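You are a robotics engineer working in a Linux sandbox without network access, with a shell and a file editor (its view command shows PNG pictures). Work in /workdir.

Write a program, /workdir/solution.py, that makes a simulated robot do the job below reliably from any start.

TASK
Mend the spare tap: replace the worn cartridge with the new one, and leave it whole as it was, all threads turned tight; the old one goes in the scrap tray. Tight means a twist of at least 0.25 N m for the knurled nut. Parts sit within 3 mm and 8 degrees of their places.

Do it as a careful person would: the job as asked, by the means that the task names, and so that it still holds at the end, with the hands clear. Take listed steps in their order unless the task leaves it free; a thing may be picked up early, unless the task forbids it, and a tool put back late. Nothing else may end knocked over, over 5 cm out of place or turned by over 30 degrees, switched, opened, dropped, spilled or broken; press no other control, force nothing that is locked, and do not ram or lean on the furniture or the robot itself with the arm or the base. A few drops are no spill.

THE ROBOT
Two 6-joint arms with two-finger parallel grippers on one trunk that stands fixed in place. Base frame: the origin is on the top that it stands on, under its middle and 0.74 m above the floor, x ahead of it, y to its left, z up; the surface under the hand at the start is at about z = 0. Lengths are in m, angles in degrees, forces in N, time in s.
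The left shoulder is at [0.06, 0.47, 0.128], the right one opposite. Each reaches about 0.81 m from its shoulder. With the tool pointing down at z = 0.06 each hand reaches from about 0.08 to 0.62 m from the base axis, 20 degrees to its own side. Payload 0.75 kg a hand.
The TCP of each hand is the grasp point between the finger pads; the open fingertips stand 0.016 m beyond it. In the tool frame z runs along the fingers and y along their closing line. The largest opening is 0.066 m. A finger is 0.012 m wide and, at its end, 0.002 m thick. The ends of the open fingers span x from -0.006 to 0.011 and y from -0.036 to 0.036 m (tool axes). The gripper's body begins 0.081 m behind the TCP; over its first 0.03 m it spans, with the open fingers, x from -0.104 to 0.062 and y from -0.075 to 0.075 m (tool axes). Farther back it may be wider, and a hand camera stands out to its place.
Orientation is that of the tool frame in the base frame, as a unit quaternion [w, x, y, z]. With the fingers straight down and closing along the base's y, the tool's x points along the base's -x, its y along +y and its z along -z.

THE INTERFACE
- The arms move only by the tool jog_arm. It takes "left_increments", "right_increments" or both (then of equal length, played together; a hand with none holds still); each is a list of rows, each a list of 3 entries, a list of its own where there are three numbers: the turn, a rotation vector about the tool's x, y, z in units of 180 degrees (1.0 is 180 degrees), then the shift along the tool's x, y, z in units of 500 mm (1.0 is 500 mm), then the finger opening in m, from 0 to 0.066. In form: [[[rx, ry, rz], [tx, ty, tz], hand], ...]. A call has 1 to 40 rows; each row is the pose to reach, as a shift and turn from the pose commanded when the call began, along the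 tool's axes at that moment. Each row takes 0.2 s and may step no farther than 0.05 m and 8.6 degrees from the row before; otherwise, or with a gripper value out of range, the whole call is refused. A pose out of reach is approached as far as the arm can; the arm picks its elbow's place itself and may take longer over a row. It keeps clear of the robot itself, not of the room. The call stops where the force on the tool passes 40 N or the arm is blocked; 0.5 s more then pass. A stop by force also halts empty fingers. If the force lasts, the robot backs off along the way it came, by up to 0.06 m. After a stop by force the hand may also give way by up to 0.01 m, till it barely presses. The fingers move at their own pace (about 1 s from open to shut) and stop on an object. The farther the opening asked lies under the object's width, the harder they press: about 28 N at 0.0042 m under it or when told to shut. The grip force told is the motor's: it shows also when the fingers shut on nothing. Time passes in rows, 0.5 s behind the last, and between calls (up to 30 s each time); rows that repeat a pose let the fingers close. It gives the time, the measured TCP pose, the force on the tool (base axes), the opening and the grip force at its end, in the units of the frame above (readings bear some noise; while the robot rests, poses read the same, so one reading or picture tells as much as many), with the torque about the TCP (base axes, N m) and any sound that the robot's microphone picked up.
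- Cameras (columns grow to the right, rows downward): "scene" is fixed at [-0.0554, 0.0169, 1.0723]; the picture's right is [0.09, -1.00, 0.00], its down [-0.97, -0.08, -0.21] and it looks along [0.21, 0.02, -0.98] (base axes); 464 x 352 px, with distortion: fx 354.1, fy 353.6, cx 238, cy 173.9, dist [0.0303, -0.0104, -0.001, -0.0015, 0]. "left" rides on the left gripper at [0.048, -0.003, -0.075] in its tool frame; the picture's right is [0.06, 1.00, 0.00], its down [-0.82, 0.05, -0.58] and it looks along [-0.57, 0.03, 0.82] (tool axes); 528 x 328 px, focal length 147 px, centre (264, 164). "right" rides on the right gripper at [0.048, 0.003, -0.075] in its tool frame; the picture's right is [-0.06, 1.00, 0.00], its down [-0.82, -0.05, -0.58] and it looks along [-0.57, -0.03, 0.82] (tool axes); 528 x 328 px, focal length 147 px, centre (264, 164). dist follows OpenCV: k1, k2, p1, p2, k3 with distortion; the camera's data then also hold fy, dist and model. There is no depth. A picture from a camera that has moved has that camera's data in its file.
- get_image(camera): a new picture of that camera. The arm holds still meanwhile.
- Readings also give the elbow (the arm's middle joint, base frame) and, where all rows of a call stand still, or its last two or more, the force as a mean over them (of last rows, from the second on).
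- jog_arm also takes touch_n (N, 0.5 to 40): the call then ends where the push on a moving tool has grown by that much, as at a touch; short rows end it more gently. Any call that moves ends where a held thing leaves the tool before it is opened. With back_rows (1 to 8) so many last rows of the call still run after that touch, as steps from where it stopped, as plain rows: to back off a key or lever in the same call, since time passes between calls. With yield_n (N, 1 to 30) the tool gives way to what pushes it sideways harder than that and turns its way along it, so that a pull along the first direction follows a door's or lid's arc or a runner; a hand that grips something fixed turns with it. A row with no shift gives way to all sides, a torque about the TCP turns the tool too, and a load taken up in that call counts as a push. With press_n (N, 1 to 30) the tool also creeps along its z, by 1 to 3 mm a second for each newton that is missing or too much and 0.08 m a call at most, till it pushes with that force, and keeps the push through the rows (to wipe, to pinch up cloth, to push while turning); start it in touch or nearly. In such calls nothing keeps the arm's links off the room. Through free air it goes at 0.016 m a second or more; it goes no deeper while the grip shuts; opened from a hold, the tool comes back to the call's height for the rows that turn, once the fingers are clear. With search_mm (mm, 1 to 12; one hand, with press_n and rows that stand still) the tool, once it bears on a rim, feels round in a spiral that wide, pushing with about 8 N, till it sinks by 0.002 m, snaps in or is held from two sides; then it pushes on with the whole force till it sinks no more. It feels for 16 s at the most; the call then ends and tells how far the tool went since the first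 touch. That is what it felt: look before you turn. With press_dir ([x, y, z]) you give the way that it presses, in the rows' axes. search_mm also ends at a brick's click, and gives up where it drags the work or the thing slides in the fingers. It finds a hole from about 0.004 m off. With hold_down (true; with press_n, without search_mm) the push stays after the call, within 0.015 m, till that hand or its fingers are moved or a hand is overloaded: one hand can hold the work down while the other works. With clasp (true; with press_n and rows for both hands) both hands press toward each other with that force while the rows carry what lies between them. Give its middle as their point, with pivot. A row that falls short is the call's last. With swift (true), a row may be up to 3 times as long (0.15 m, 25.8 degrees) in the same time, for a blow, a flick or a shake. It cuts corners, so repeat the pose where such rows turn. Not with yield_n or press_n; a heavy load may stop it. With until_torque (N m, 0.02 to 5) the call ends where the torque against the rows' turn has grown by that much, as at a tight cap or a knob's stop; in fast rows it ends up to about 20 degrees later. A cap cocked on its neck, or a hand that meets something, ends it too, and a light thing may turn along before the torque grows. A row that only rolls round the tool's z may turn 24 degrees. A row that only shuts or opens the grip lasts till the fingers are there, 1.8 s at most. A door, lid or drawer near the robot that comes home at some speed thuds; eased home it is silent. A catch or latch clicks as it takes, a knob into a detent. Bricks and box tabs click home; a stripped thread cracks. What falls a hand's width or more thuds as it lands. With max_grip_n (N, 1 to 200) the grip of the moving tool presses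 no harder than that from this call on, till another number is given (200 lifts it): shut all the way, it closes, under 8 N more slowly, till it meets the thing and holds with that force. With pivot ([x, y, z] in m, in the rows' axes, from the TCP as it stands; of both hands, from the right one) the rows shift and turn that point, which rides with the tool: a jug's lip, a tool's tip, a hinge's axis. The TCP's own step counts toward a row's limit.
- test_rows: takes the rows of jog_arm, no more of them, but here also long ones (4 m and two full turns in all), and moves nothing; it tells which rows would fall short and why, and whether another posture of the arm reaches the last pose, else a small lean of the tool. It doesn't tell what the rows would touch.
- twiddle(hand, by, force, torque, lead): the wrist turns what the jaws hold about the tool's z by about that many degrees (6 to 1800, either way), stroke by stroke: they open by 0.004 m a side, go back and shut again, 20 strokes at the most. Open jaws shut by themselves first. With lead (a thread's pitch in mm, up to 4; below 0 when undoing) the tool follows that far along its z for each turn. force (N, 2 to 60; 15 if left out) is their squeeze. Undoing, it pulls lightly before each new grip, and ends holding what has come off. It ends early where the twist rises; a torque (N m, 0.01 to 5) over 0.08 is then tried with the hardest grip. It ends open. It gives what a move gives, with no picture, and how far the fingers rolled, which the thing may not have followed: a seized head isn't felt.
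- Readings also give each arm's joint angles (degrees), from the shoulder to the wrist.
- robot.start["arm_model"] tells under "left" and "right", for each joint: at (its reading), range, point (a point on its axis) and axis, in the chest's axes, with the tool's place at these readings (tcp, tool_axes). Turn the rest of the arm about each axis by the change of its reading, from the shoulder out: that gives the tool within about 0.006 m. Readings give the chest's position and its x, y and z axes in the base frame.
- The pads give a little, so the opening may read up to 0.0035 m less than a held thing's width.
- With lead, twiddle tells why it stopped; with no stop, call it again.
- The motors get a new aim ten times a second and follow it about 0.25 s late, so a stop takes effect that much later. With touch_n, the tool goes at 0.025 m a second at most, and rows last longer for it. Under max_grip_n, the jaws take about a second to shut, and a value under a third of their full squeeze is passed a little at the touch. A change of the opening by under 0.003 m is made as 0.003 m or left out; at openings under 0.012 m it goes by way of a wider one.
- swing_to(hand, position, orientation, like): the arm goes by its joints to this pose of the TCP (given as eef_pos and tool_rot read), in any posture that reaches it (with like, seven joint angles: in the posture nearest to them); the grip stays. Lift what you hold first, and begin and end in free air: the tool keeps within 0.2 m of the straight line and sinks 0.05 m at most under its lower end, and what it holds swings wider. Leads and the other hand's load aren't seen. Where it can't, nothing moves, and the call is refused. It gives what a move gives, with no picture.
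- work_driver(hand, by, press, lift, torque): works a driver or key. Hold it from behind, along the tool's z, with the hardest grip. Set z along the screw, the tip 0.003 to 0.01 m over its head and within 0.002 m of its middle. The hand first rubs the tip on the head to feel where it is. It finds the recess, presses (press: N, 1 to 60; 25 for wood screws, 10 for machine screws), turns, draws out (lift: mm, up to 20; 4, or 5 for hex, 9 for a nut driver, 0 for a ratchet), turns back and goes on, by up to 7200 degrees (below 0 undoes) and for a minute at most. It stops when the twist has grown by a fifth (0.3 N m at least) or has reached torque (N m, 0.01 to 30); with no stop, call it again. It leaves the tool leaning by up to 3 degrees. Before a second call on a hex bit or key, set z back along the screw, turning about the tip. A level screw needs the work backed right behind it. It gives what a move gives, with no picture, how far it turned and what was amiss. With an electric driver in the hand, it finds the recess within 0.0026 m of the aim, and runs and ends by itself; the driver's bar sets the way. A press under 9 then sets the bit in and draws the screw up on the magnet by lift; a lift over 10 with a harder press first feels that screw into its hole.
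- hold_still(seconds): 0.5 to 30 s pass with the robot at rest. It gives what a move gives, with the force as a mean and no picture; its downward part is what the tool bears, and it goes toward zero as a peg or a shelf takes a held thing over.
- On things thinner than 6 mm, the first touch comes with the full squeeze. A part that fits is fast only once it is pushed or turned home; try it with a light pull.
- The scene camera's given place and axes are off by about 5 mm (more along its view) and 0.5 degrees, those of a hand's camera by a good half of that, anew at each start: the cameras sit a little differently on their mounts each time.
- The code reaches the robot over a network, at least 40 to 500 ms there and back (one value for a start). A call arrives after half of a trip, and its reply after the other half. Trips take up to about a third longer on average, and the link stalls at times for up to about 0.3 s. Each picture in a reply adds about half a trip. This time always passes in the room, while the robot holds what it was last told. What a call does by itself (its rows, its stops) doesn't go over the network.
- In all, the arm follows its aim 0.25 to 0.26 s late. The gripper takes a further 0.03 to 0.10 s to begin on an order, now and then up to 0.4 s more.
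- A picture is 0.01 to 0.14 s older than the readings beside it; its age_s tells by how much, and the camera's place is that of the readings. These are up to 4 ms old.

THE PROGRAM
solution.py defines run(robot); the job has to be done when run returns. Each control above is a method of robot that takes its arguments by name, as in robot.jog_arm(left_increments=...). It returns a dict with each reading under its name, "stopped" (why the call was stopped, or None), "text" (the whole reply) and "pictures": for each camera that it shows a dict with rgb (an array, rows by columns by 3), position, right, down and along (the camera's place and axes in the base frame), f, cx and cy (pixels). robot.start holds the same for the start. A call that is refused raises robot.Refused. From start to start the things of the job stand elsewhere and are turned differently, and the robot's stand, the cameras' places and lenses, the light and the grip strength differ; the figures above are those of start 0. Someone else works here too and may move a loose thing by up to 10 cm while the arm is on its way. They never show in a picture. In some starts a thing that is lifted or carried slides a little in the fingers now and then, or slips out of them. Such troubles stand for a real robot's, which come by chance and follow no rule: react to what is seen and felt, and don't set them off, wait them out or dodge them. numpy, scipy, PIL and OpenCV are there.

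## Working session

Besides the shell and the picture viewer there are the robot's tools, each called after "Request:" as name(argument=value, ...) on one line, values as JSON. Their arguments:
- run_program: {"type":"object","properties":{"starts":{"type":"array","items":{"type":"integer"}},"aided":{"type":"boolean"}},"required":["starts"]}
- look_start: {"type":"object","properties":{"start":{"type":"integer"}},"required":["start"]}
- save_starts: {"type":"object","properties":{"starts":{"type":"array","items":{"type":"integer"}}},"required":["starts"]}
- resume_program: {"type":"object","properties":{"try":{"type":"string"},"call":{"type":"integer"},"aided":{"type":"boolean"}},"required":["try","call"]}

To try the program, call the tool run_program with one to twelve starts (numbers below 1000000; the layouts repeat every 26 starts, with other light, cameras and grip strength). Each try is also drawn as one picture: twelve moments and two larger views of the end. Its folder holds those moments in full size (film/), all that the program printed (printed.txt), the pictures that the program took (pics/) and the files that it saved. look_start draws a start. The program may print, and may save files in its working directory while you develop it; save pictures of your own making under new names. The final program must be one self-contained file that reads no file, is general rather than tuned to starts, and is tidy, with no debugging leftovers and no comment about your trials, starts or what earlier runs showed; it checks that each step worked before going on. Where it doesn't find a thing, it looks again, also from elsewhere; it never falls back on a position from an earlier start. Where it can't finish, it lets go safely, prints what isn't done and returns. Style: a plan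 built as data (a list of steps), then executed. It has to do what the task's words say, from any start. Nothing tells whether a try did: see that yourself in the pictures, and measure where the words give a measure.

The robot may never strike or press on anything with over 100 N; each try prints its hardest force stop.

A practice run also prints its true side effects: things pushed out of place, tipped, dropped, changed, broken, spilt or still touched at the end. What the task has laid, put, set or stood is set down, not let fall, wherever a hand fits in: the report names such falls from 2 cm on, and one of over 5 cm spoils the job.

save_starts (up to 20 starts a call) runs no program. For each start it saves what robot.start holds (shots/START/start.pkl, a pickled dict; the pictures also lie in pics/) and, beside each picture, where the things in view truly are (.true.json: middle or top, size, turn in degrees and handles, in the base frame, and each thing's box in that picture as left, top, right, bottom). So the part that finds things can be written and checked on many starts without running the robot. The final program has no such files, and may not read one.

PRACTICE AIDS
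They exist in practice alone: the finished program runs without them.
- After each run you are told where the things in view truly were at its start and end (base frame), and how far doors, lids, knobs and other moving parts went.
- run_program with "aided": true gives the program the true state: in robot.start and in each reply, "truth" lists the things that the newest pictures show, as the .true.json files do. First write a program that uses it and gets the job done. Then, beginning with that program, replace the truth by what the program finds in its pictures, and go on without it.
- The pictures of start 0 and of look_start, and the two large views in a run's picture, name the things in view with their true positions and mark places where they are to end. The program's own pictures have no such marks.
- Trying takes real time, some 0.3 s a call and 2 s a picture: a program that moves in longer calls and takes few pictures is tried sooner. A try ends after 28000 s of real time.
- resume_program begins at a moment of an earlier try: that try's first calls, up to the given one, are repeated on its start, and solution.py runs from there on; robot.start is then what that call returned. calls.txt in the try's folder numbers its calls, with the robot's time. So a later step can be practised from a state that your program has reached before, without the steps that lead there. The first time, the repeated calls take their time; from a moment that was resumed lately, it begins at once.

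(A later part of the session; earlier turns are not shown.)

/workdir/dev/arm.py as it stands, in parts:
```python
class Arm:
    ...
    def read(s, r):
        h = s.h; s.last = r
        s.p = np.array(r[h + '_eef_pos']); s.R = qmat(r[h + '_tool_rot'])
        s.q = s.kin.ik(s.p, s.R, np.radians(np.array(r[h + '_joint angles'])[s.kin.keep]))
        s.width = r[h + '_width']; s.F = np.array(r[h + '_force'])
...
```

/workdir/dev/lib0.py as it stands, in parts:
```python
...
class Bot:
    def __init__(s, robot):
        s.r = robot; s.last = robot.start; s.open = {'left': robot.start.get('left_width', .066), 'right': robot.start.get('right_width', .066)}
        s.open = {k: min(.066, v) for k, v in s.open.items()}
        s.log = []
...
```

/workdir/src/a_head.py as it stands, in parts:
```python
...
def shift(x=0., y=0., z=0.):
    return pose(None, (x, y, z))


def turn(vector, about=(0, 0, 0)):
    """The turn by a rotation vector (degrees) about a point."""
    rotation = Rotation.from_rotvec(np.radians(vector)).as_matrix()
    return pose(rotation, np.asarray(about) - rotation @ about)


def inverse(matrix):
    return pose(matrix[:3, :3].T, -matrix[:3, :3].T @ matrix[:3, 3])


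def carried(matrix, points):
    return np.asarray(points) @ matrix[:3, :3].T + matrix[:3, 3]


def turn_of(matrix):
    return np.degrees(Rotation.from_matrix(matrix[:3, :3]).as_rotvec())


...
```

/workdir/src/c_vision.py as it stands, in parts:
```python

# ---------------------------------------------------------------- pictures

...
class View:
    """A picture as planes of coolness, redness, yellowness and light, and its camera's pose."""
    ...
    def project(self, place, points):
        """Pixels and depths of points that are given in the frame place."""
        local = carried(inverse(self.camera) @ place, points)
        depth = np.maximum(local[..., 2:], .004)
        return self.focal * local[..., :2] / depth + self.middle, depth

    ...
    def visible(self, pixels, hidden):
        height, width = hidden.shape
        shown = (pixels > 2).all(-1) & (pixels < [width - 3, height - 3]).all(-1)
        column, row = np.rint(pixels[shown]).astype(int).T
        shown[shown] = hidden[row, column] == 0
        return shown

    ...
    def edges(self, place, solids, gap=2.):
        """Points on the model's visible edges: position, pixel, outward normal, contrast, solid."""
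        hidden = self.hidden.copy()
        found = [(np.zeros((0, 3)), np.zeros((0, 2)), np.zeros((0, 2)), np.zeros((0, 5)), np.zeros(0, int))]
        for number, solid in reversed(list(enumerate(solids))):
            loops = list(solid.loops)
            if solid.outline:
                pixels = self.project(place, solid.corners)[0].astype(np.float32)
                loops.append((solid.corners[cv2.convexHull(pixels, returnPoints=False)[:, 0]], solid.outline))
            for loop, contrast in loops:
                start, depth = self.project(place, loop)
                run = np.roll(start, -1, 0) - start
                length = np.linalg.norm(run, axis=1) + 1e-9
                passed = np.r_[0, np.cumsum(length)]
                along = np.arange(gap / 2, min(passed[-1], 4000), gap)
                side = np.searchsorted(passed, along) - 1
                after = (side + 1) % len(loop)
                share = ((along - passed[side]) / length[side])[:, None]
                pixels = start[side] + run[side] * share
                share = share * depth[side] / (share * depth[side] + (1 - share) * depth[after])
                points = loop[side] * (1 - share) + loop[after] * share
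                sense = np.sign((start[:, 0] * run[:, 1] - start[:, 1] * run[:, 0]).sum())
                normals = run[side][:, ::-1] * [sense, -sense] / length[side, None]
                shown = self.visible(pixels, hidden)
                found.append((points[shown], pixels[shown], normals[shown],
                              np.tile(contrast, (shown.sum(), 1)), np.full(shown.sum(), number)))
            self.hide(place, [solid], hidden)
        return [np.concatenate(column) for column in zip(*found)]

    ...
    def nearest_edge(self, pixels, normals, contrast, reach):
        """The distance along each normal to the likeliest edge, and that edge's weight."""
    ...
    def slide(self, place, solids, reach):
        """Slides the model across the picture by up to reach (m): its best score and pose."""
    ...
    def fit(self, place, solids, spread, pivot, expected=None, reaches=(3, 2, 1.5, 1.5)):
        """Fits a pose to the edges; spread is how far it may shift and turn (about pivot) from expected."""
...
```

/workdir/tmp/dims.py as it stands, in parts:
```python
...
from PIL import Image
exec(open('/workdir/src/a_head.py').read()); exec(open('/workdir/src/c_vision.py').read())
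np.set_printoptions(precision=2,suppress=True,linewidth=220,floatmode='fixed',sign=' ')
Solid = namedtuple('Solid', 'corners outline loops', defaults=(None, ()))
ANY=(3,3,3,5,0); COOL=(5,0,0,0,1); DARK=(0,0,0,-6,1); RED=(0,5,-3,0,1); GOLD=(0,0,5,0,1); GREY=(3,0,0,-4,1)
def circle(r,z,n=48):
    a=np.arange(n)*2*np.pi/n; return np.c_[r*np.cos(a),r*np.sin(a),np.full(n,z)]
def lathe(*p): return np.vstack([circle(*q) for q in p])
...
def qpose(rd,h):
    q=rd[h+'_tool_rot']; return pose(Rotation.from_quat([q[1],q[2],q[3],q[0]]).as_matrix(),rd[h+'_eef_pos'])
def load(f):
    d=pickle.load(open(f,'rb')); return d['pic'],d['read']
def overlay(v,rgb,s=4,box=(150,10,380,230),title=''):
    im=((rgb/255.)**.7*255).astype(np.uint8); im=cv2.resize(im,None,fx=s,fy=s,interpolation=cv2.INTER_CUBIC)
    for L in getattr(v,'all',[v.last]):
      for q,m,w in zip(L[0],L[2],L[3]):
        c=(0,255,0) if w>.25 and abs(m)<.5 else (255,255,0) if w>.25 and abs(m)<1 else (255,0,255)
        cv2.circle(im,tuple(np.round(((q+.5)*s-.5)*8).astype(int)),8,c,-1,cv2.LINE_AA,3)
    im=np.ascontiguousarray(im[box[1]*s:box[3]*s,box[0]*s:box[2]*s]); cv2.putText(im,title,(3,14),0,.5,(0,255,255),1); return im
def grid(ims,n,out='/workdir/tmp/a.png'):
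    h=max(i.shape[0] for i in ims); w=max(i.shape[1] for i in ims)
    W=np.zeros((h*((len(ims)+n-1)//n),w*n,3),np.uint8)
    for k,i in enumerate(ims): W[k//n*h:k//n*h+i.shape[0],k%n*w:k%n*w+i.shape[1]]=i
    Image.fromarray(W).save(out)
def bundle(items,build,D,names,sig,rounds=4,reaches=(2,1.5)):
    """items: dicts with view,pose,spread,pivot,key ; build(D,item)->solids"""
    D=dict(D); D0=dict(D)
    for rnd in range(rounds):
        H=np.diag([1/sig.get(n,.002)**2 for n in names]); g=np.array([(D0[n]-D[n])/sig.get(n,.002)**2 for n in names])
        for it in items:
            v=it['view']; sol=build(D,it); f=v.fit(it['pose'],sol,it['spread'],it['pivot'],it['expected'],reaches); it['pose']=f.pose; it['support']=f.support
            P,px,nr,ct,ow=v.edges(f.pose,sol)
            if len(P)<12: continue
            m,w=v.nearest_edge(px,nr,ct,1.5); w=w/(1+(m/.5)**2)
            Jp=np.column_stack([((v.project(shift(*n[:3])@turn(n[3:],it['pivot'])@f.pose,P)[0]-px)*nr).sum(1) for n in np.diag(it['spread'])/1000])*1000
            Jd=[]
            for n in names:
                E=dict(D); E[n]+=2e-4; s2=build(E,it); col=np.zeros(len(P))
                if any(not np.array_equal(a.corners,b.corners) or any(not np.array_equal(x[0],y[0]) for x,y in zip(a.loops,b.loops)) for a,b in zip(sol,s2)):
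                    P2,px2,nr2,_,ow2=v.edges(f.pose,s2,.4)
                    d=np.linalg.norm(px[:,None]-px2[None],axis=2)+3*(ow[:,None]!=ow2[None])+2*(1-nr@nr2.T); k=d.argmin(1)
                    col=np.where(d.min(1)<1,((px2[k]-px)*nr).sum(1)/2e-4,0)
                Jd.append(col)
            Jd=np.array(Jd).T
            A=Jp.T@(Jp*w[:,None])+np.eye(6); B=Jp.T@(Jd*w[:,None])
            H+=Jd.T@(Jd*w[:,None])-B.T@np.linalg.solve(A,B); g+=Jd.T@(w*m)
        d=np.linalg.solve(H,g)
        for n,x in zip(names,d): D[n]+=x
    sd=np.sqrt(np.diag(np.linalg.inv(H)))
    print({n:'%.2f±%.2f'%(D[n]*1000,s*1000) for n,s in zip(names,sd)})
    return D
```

View /workdir/tmp/a.png

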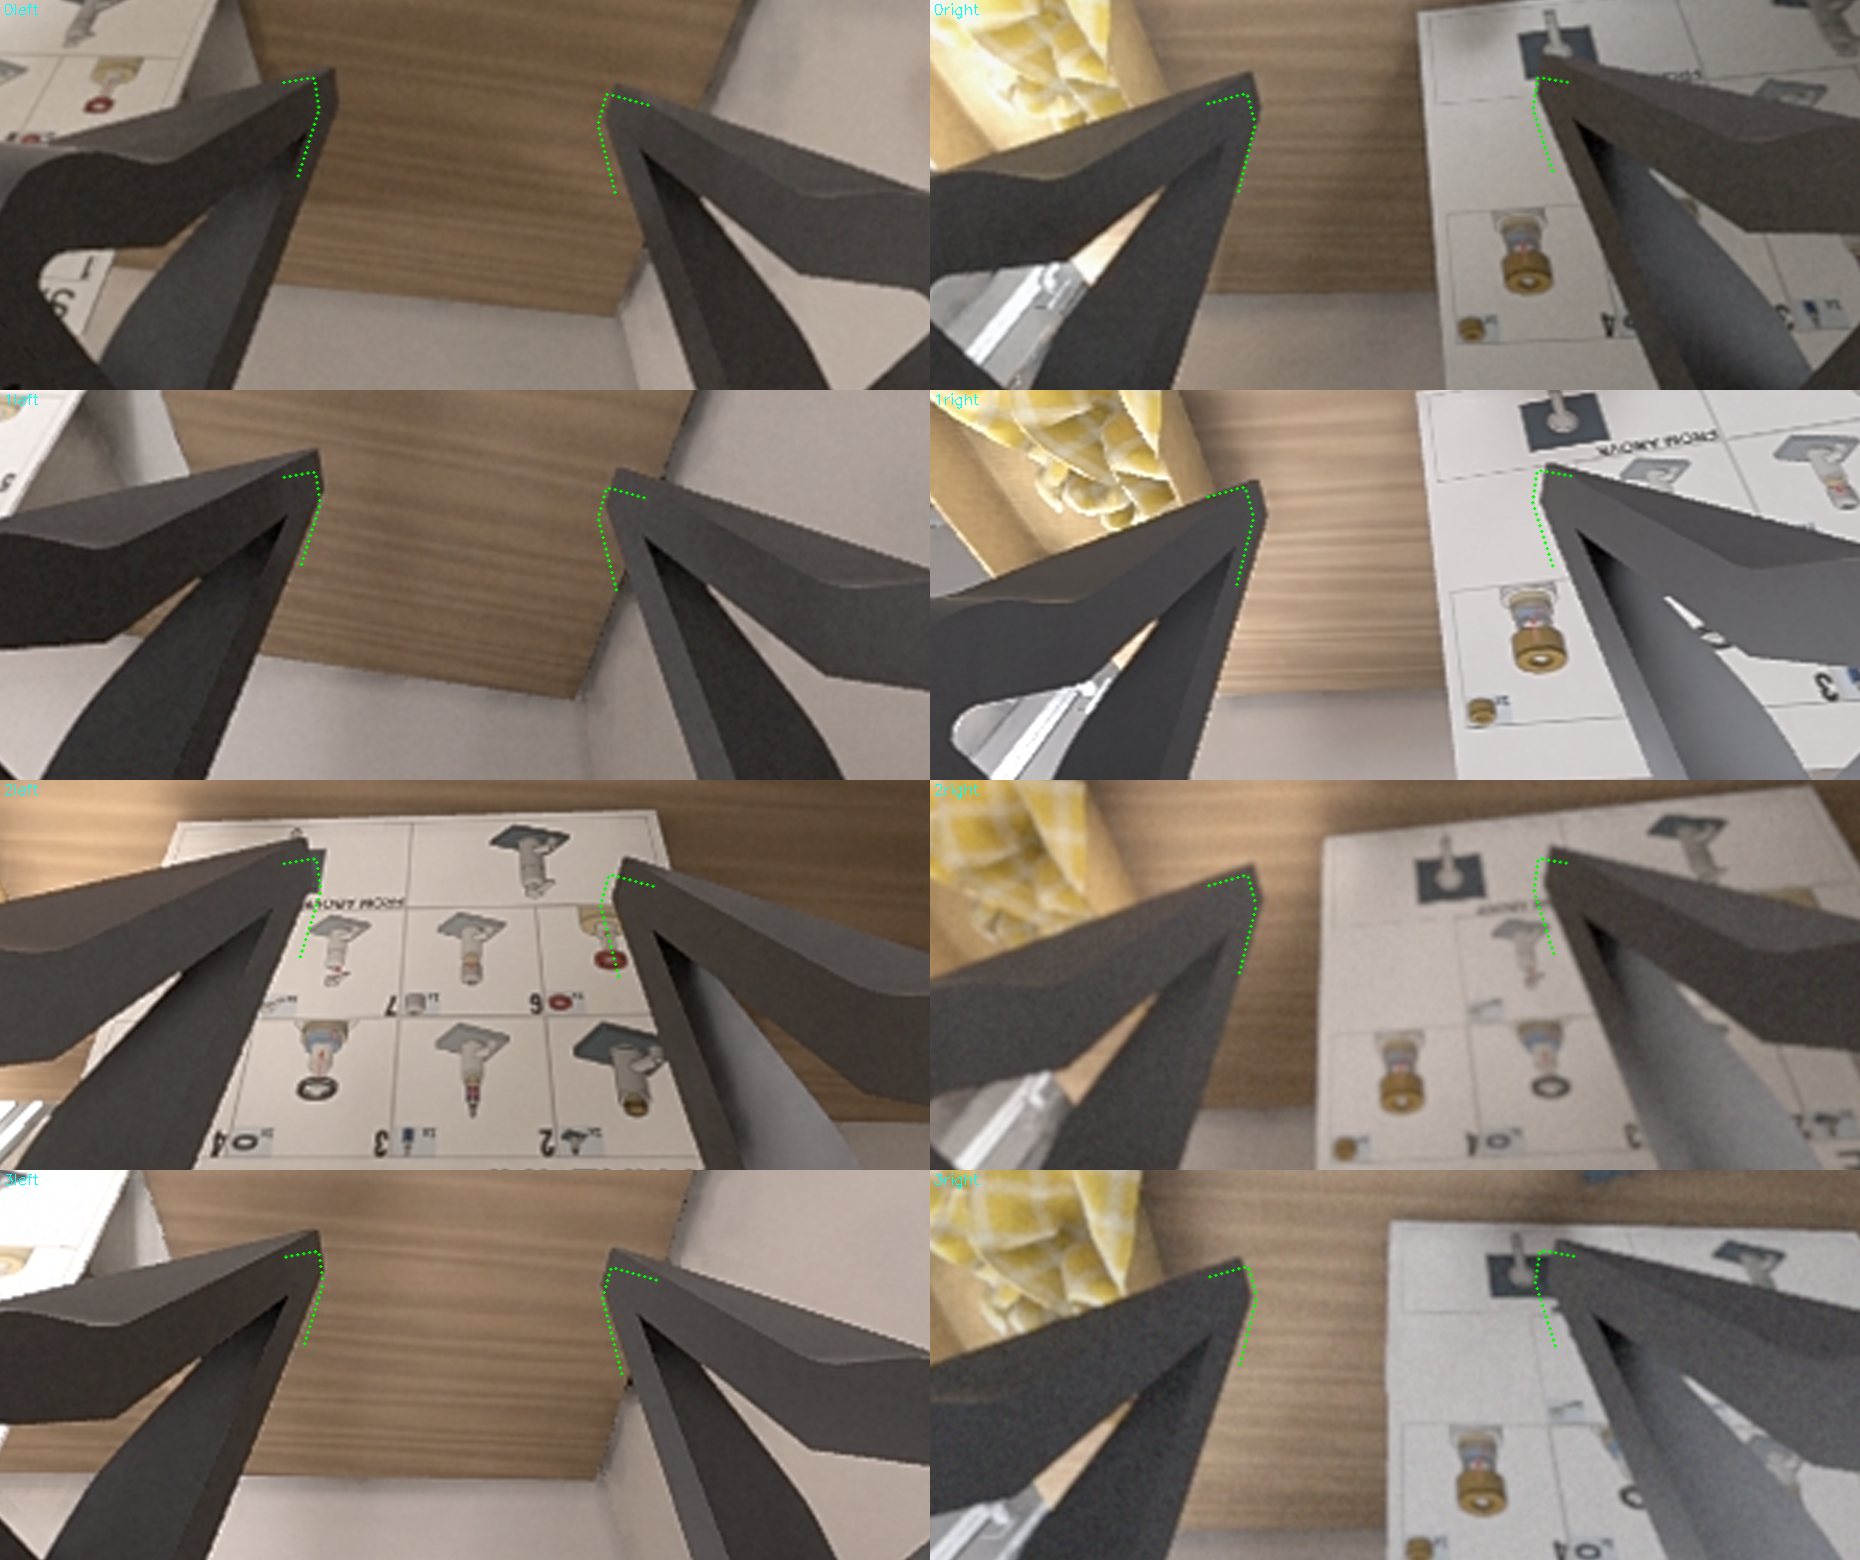

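```bash
cd /workdir && python - <<'E'
s=open('src/c_vision.py').read()
old=s[s.index("            loops = list(solid.loops)"):s.index("                shown = self.visible(pixels, hidden)\n                found")]
new='''            lines = list(solid.lines)
            if solid.outline:
                hull = cv2.convexHull(self.project(place, solid.corners)[0].astype(np.float32), returnPoints=False)
                lines.append((solid.corners[np.r_[hull[:, 0], hull[0]]], solid.outline))
            for line, contrast in lines:
                start, depth = self.project(place, line)
                run = np.diff(start, axis=0)
                length = np.linalg.norm(run, axis=1) + 1e-9
                passed = np.r_[0, np.cumsum(length)]
                along = np.arange(gap / 2, min(passed[-1], 4000), gap)
                side = np.searchsorted(passed, along) - 1
                share = ((along - passed[side]) / length[side])[:, None]
                pixels = start[side] + run[side] * share
                share = share * depth[side] / (share * depth[side] + (1 - share) * depth[side + 1])
                points = line[side] * (1 - share) + line[side + 1] * share
                sense = np.sign(cv2.contourArea(start.astype(np.float32), oriented=True))
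                normals = run[side][:, ::-1] * [sense, -sense] / length[side, None]
'''
open('src/c_vision.py','w').write(s.replace(old,new))
s=open('tmp/dims.py').read()
s=s.replace("'corners outline loops'","'corners outline lines'").replace("a.loops,b.loops","a.lines,b.lines").replace("a=np.arange(n)*2*np.pi/n; return np.c_[r*np.cos(a),r*np.sin(a),np.full(n,z)]","a=np.arange(n+1)*2*np.pi/n; return np.c_[r*np.cos(a),r*np.sin(a),np.full(n+1,z)]")
open('tmp/dims.py','w').write(s)
E
cat > tmp/g1.py <<'E'
exec(open('/workdir/tmp/dims.py').read())
from scipy.optimize import least_squares
def line(g,w,s):
    ax,ay,x0,x1,bx,by,gap,t,z=g
    L=np.array([[ax,ay,-.02],[x0,t,z],[x0,0,z],[x1,0,z],[bx,by,-.025]]); L[:,1]=s*(L[:,1]+w/2+gap); return L
def fingers(g,w): return [Solid(line(g,w,s)[1:3],None,[(line(g,w,s),GREY)]) for s in (-1,1)]
g=np.array([.016,.021,.0065,-.004,-.014,.002,0,.001,.016])
groups=[]
d0=pickle.load(open('/workdir/shots/0/start.pkl','rb'))
for s in range(26):
    d=pickle.load(open(f'/workdir/shots/{s}/start.pkl','rb'))
    for h in ('left','right'):
        v=View(d['pictures'][h]); T=qpose(d,h); v.camera=inverse(T)@v.camera
        groups.append(dict(x=np.zeros(6),views=[(v,d[h+'_width'],d['pictures'][h]['rgb'])],name=f'{s}{h}'))
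for f in ['015_start0/h4','015_start0/g5','014_start0/f4','013_start0/e4','013_start0/e3','015_start0/g4','013_start0/e2','015_start0/h1']:
    P,rd=load(f'/workdir/runs/{f}.pkl'); v=View(P); v.camera=groups[1]['views'][0][0].camera.copy(); print(f,rd['right_width'])
    if rd['right_grip_force']<2: groups[1]['views'].append((v,rd['right_width'],P['rgb']))
SP=np.array([.002]*3+[.3]*3)
def M(x,v): return shift(*x[:3]*SP[:3])@turn(x[3:]*SP[3:],v.camera[:3,3])
for rnd in range(7):
    obs=[]
    for k,G in enumerate(groups):
        if rnd<3:
            v,w,_=G['views'][0]; sol=fingers(g,w); I=np.eye(4)
            T=v.slide(I,sol,.007)[1]; T=v.fit(T,sol,SP,v.camera[:3,3],I,(5,3,2,1.5)).pose
            G['x']=np.r_[carried(T,v.camera[:3,3])-v.camera[:3,3],turn_of(T)]/SP
        for v,w,_ in G['views']:
            for s in (-1,1):
                L=line(g,w,s); P,px,nr,ct,ow=v.edges(M(G['x'],v),[Solid(L[1:3],None,[(L,GREY)])]); m,wt=v.nearest_edge(px,nr,ct,3 if rnd<3 else 1.5)
                seg=np.array([np.linalg.norm(P-L[i],axis=1)+np.linalg.norm(P-L[i+1],axis=1)-np.linalg.norm(L[i]-L[i+1]) for i in range(4)]).argmin(0)
                a=np.linalg.norm(P-L[seg],axis=1)/np.linalg.norm(L[seg+1]-L[seg],axis=1)
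                obs.append((k,v,w,s,seg,a[:,None],px+nr*m[:,None],nr,np.sqrt(wt)))
    def res(g,xs,only=None):
        out=[]
        for k,v,w,s,seg,a,q,nr,wt in obs:
            L=line(g,w,s); out.append(((v.project(M(xs[k],v),L[seg]*(1-a)+L[seg+1]*a)[0]-q)*nr).sum(1)*wt)
        return out
    for inner in range(3):
        xs=np.array([G['x'] for G in groups]); r=res(g,xs); own=np.concatenate([np.full(len(x),o[0]) for x,o in zip(r,obs)]); r=np.concatenate(r)
        J=np.zeros((len(r),9+6*len(groups)))
        for j in range(9): e=np.zeros(9); e[j]=1e-5; J[:,j]=(np.concatenate(res(g+e,xs))-r)/1e-5
        for j in range(6): e=np.zeros(6); e[j]=1e-3; J[np.arange(len(r)),9+6*own+j]=(np.concatenate(res(g,xs+e))-r)/1e-3
        W=1/(1+(r/.4)**2)/.5; pr=np.r_[np.array([.01]*6+[.0005,.0005,.0001])**-2,np.ones(6*len(groups))]
        cur=np.r_[0*g[:6],g[6],g[7]-.001,g[8]-.016,xs.ravel()]
        d=np.linalg.solve(J.T@(J*W[:,None])+np.diag(pr),-J.T@(W*r)-pr*cur); g+=d[:9]
        for k,G in enumerate(groups): G['x']=G['x']+d[9+6*k:15+6*k]
    xs=np.array([G['x'] for G in groups])*SP*[1e3,1e3,1e3,1,1,1]
    print(g*1000,'med',np.median(abs(r)),'mean',xs.mean(0),'sd',xs.std(0))
print(xs[:2], xs[::2].mean(0), xs[1::2].mean(0))
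ims=[]
for G in [groups[1]]+groups[4:8]:
  for v,w,rgb in G['views'][:4]:
    P,px,nr,ct,ow=v.edges(M(G['x'],v),fingers(g,w)); v.last=(px,nr,*v.nearest_edge(px,nr,ct,1.5)); ims.append(overlay(v,rgb,3,(110,110,420,240),G['name']))
grid(ims,2)
E
python tmp/g1.py
```

```text
015_start0/h4 0.045
015_start0/g5 0.045
014_start0/f4 0.066
013_start0/e4 0.0403
013_start0/e3 0.0403
015_start0/g4 0.045
013_start0/e2 0.0273
015_start0/h1 0.0169
[ 15.20  15.07   7.40  -2.62 -16.92   3.83   0.26   1.65  16.05] med 0.19312552040764375 mean [-0.00  0.21  0.24 -0.00 -0.00 -0.08] sd [ 2.03  2.04  2.54  0.13  0.17  0.22]
[ 15.03  17.11   7.63  -2.06 -16.28   3.74   0.29   1.75  16.01] med 0.09822517120875418 mean [ 0.00  0.39  0.04 -0.03  0.00 -0.04] sd [ 2.15  1.87  2.63  0.13  0.11  0.24]
[ 14.97  17.35   7.62  -2.03 -16.18   3.70   0.30   1.79  16.01] med 0.10020806769353292 mean [ 0.00  0.35  0.02 -0.02  0.00 -0.05] sd [ 2.19  1.82  2.76  0.13  0.11  0.24]
[ 14.95  17.39   7.62  -2.03 -16.20   3.70   0.30   1.80  16.00] med 0.09545964683453392 mean [ 0.00  0.35  0.03 -0.03  0.00 -0.05] sd [ 2.18  1.83  2.76  0.13  0.12  0.25]
[ 14.94  17.44   7.61  -2.03 -16.22   3.72   0.30   1.82  16.00] med 0.09540986328614884 mean [ 0.00  0.35  0.03 -0.03  0.00 -0.05] sd [ 2.18  1.83  2.76  0.13  0.12  0.25]
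[ 14.96  17.38   7.60  -2.03 -16.20   3.71   0.30   1.84  16.00] med 0.09476430558888255 mean [ 0.00  0.35  0.03 -0.03  0.00 -0.05] sd [ 2.18  1.83  2.76  0.12  0.12  0.25]
[ 14.96  17.40   7.62  -2.03 -16.20   3.71   0.30   1.81  16.00] med 0.09603611388976613 mean [ 0.00  0.35  0.02 -0.03  0.00 -0.05] sd [ 2.18  1.83  2.76  0.12  0.12  0.25]
[[-3.31  2.98  5.00 -0.18  0.01  0.07]
 [ 0.27  0.72  3.60 -0.15 -0.06 -0.28]] [ 0.34  0.42  0.24 -0.01 -0.01  0.01] [-0.34  0.27 -0.20 -0.04  0.01 -0.11]
```

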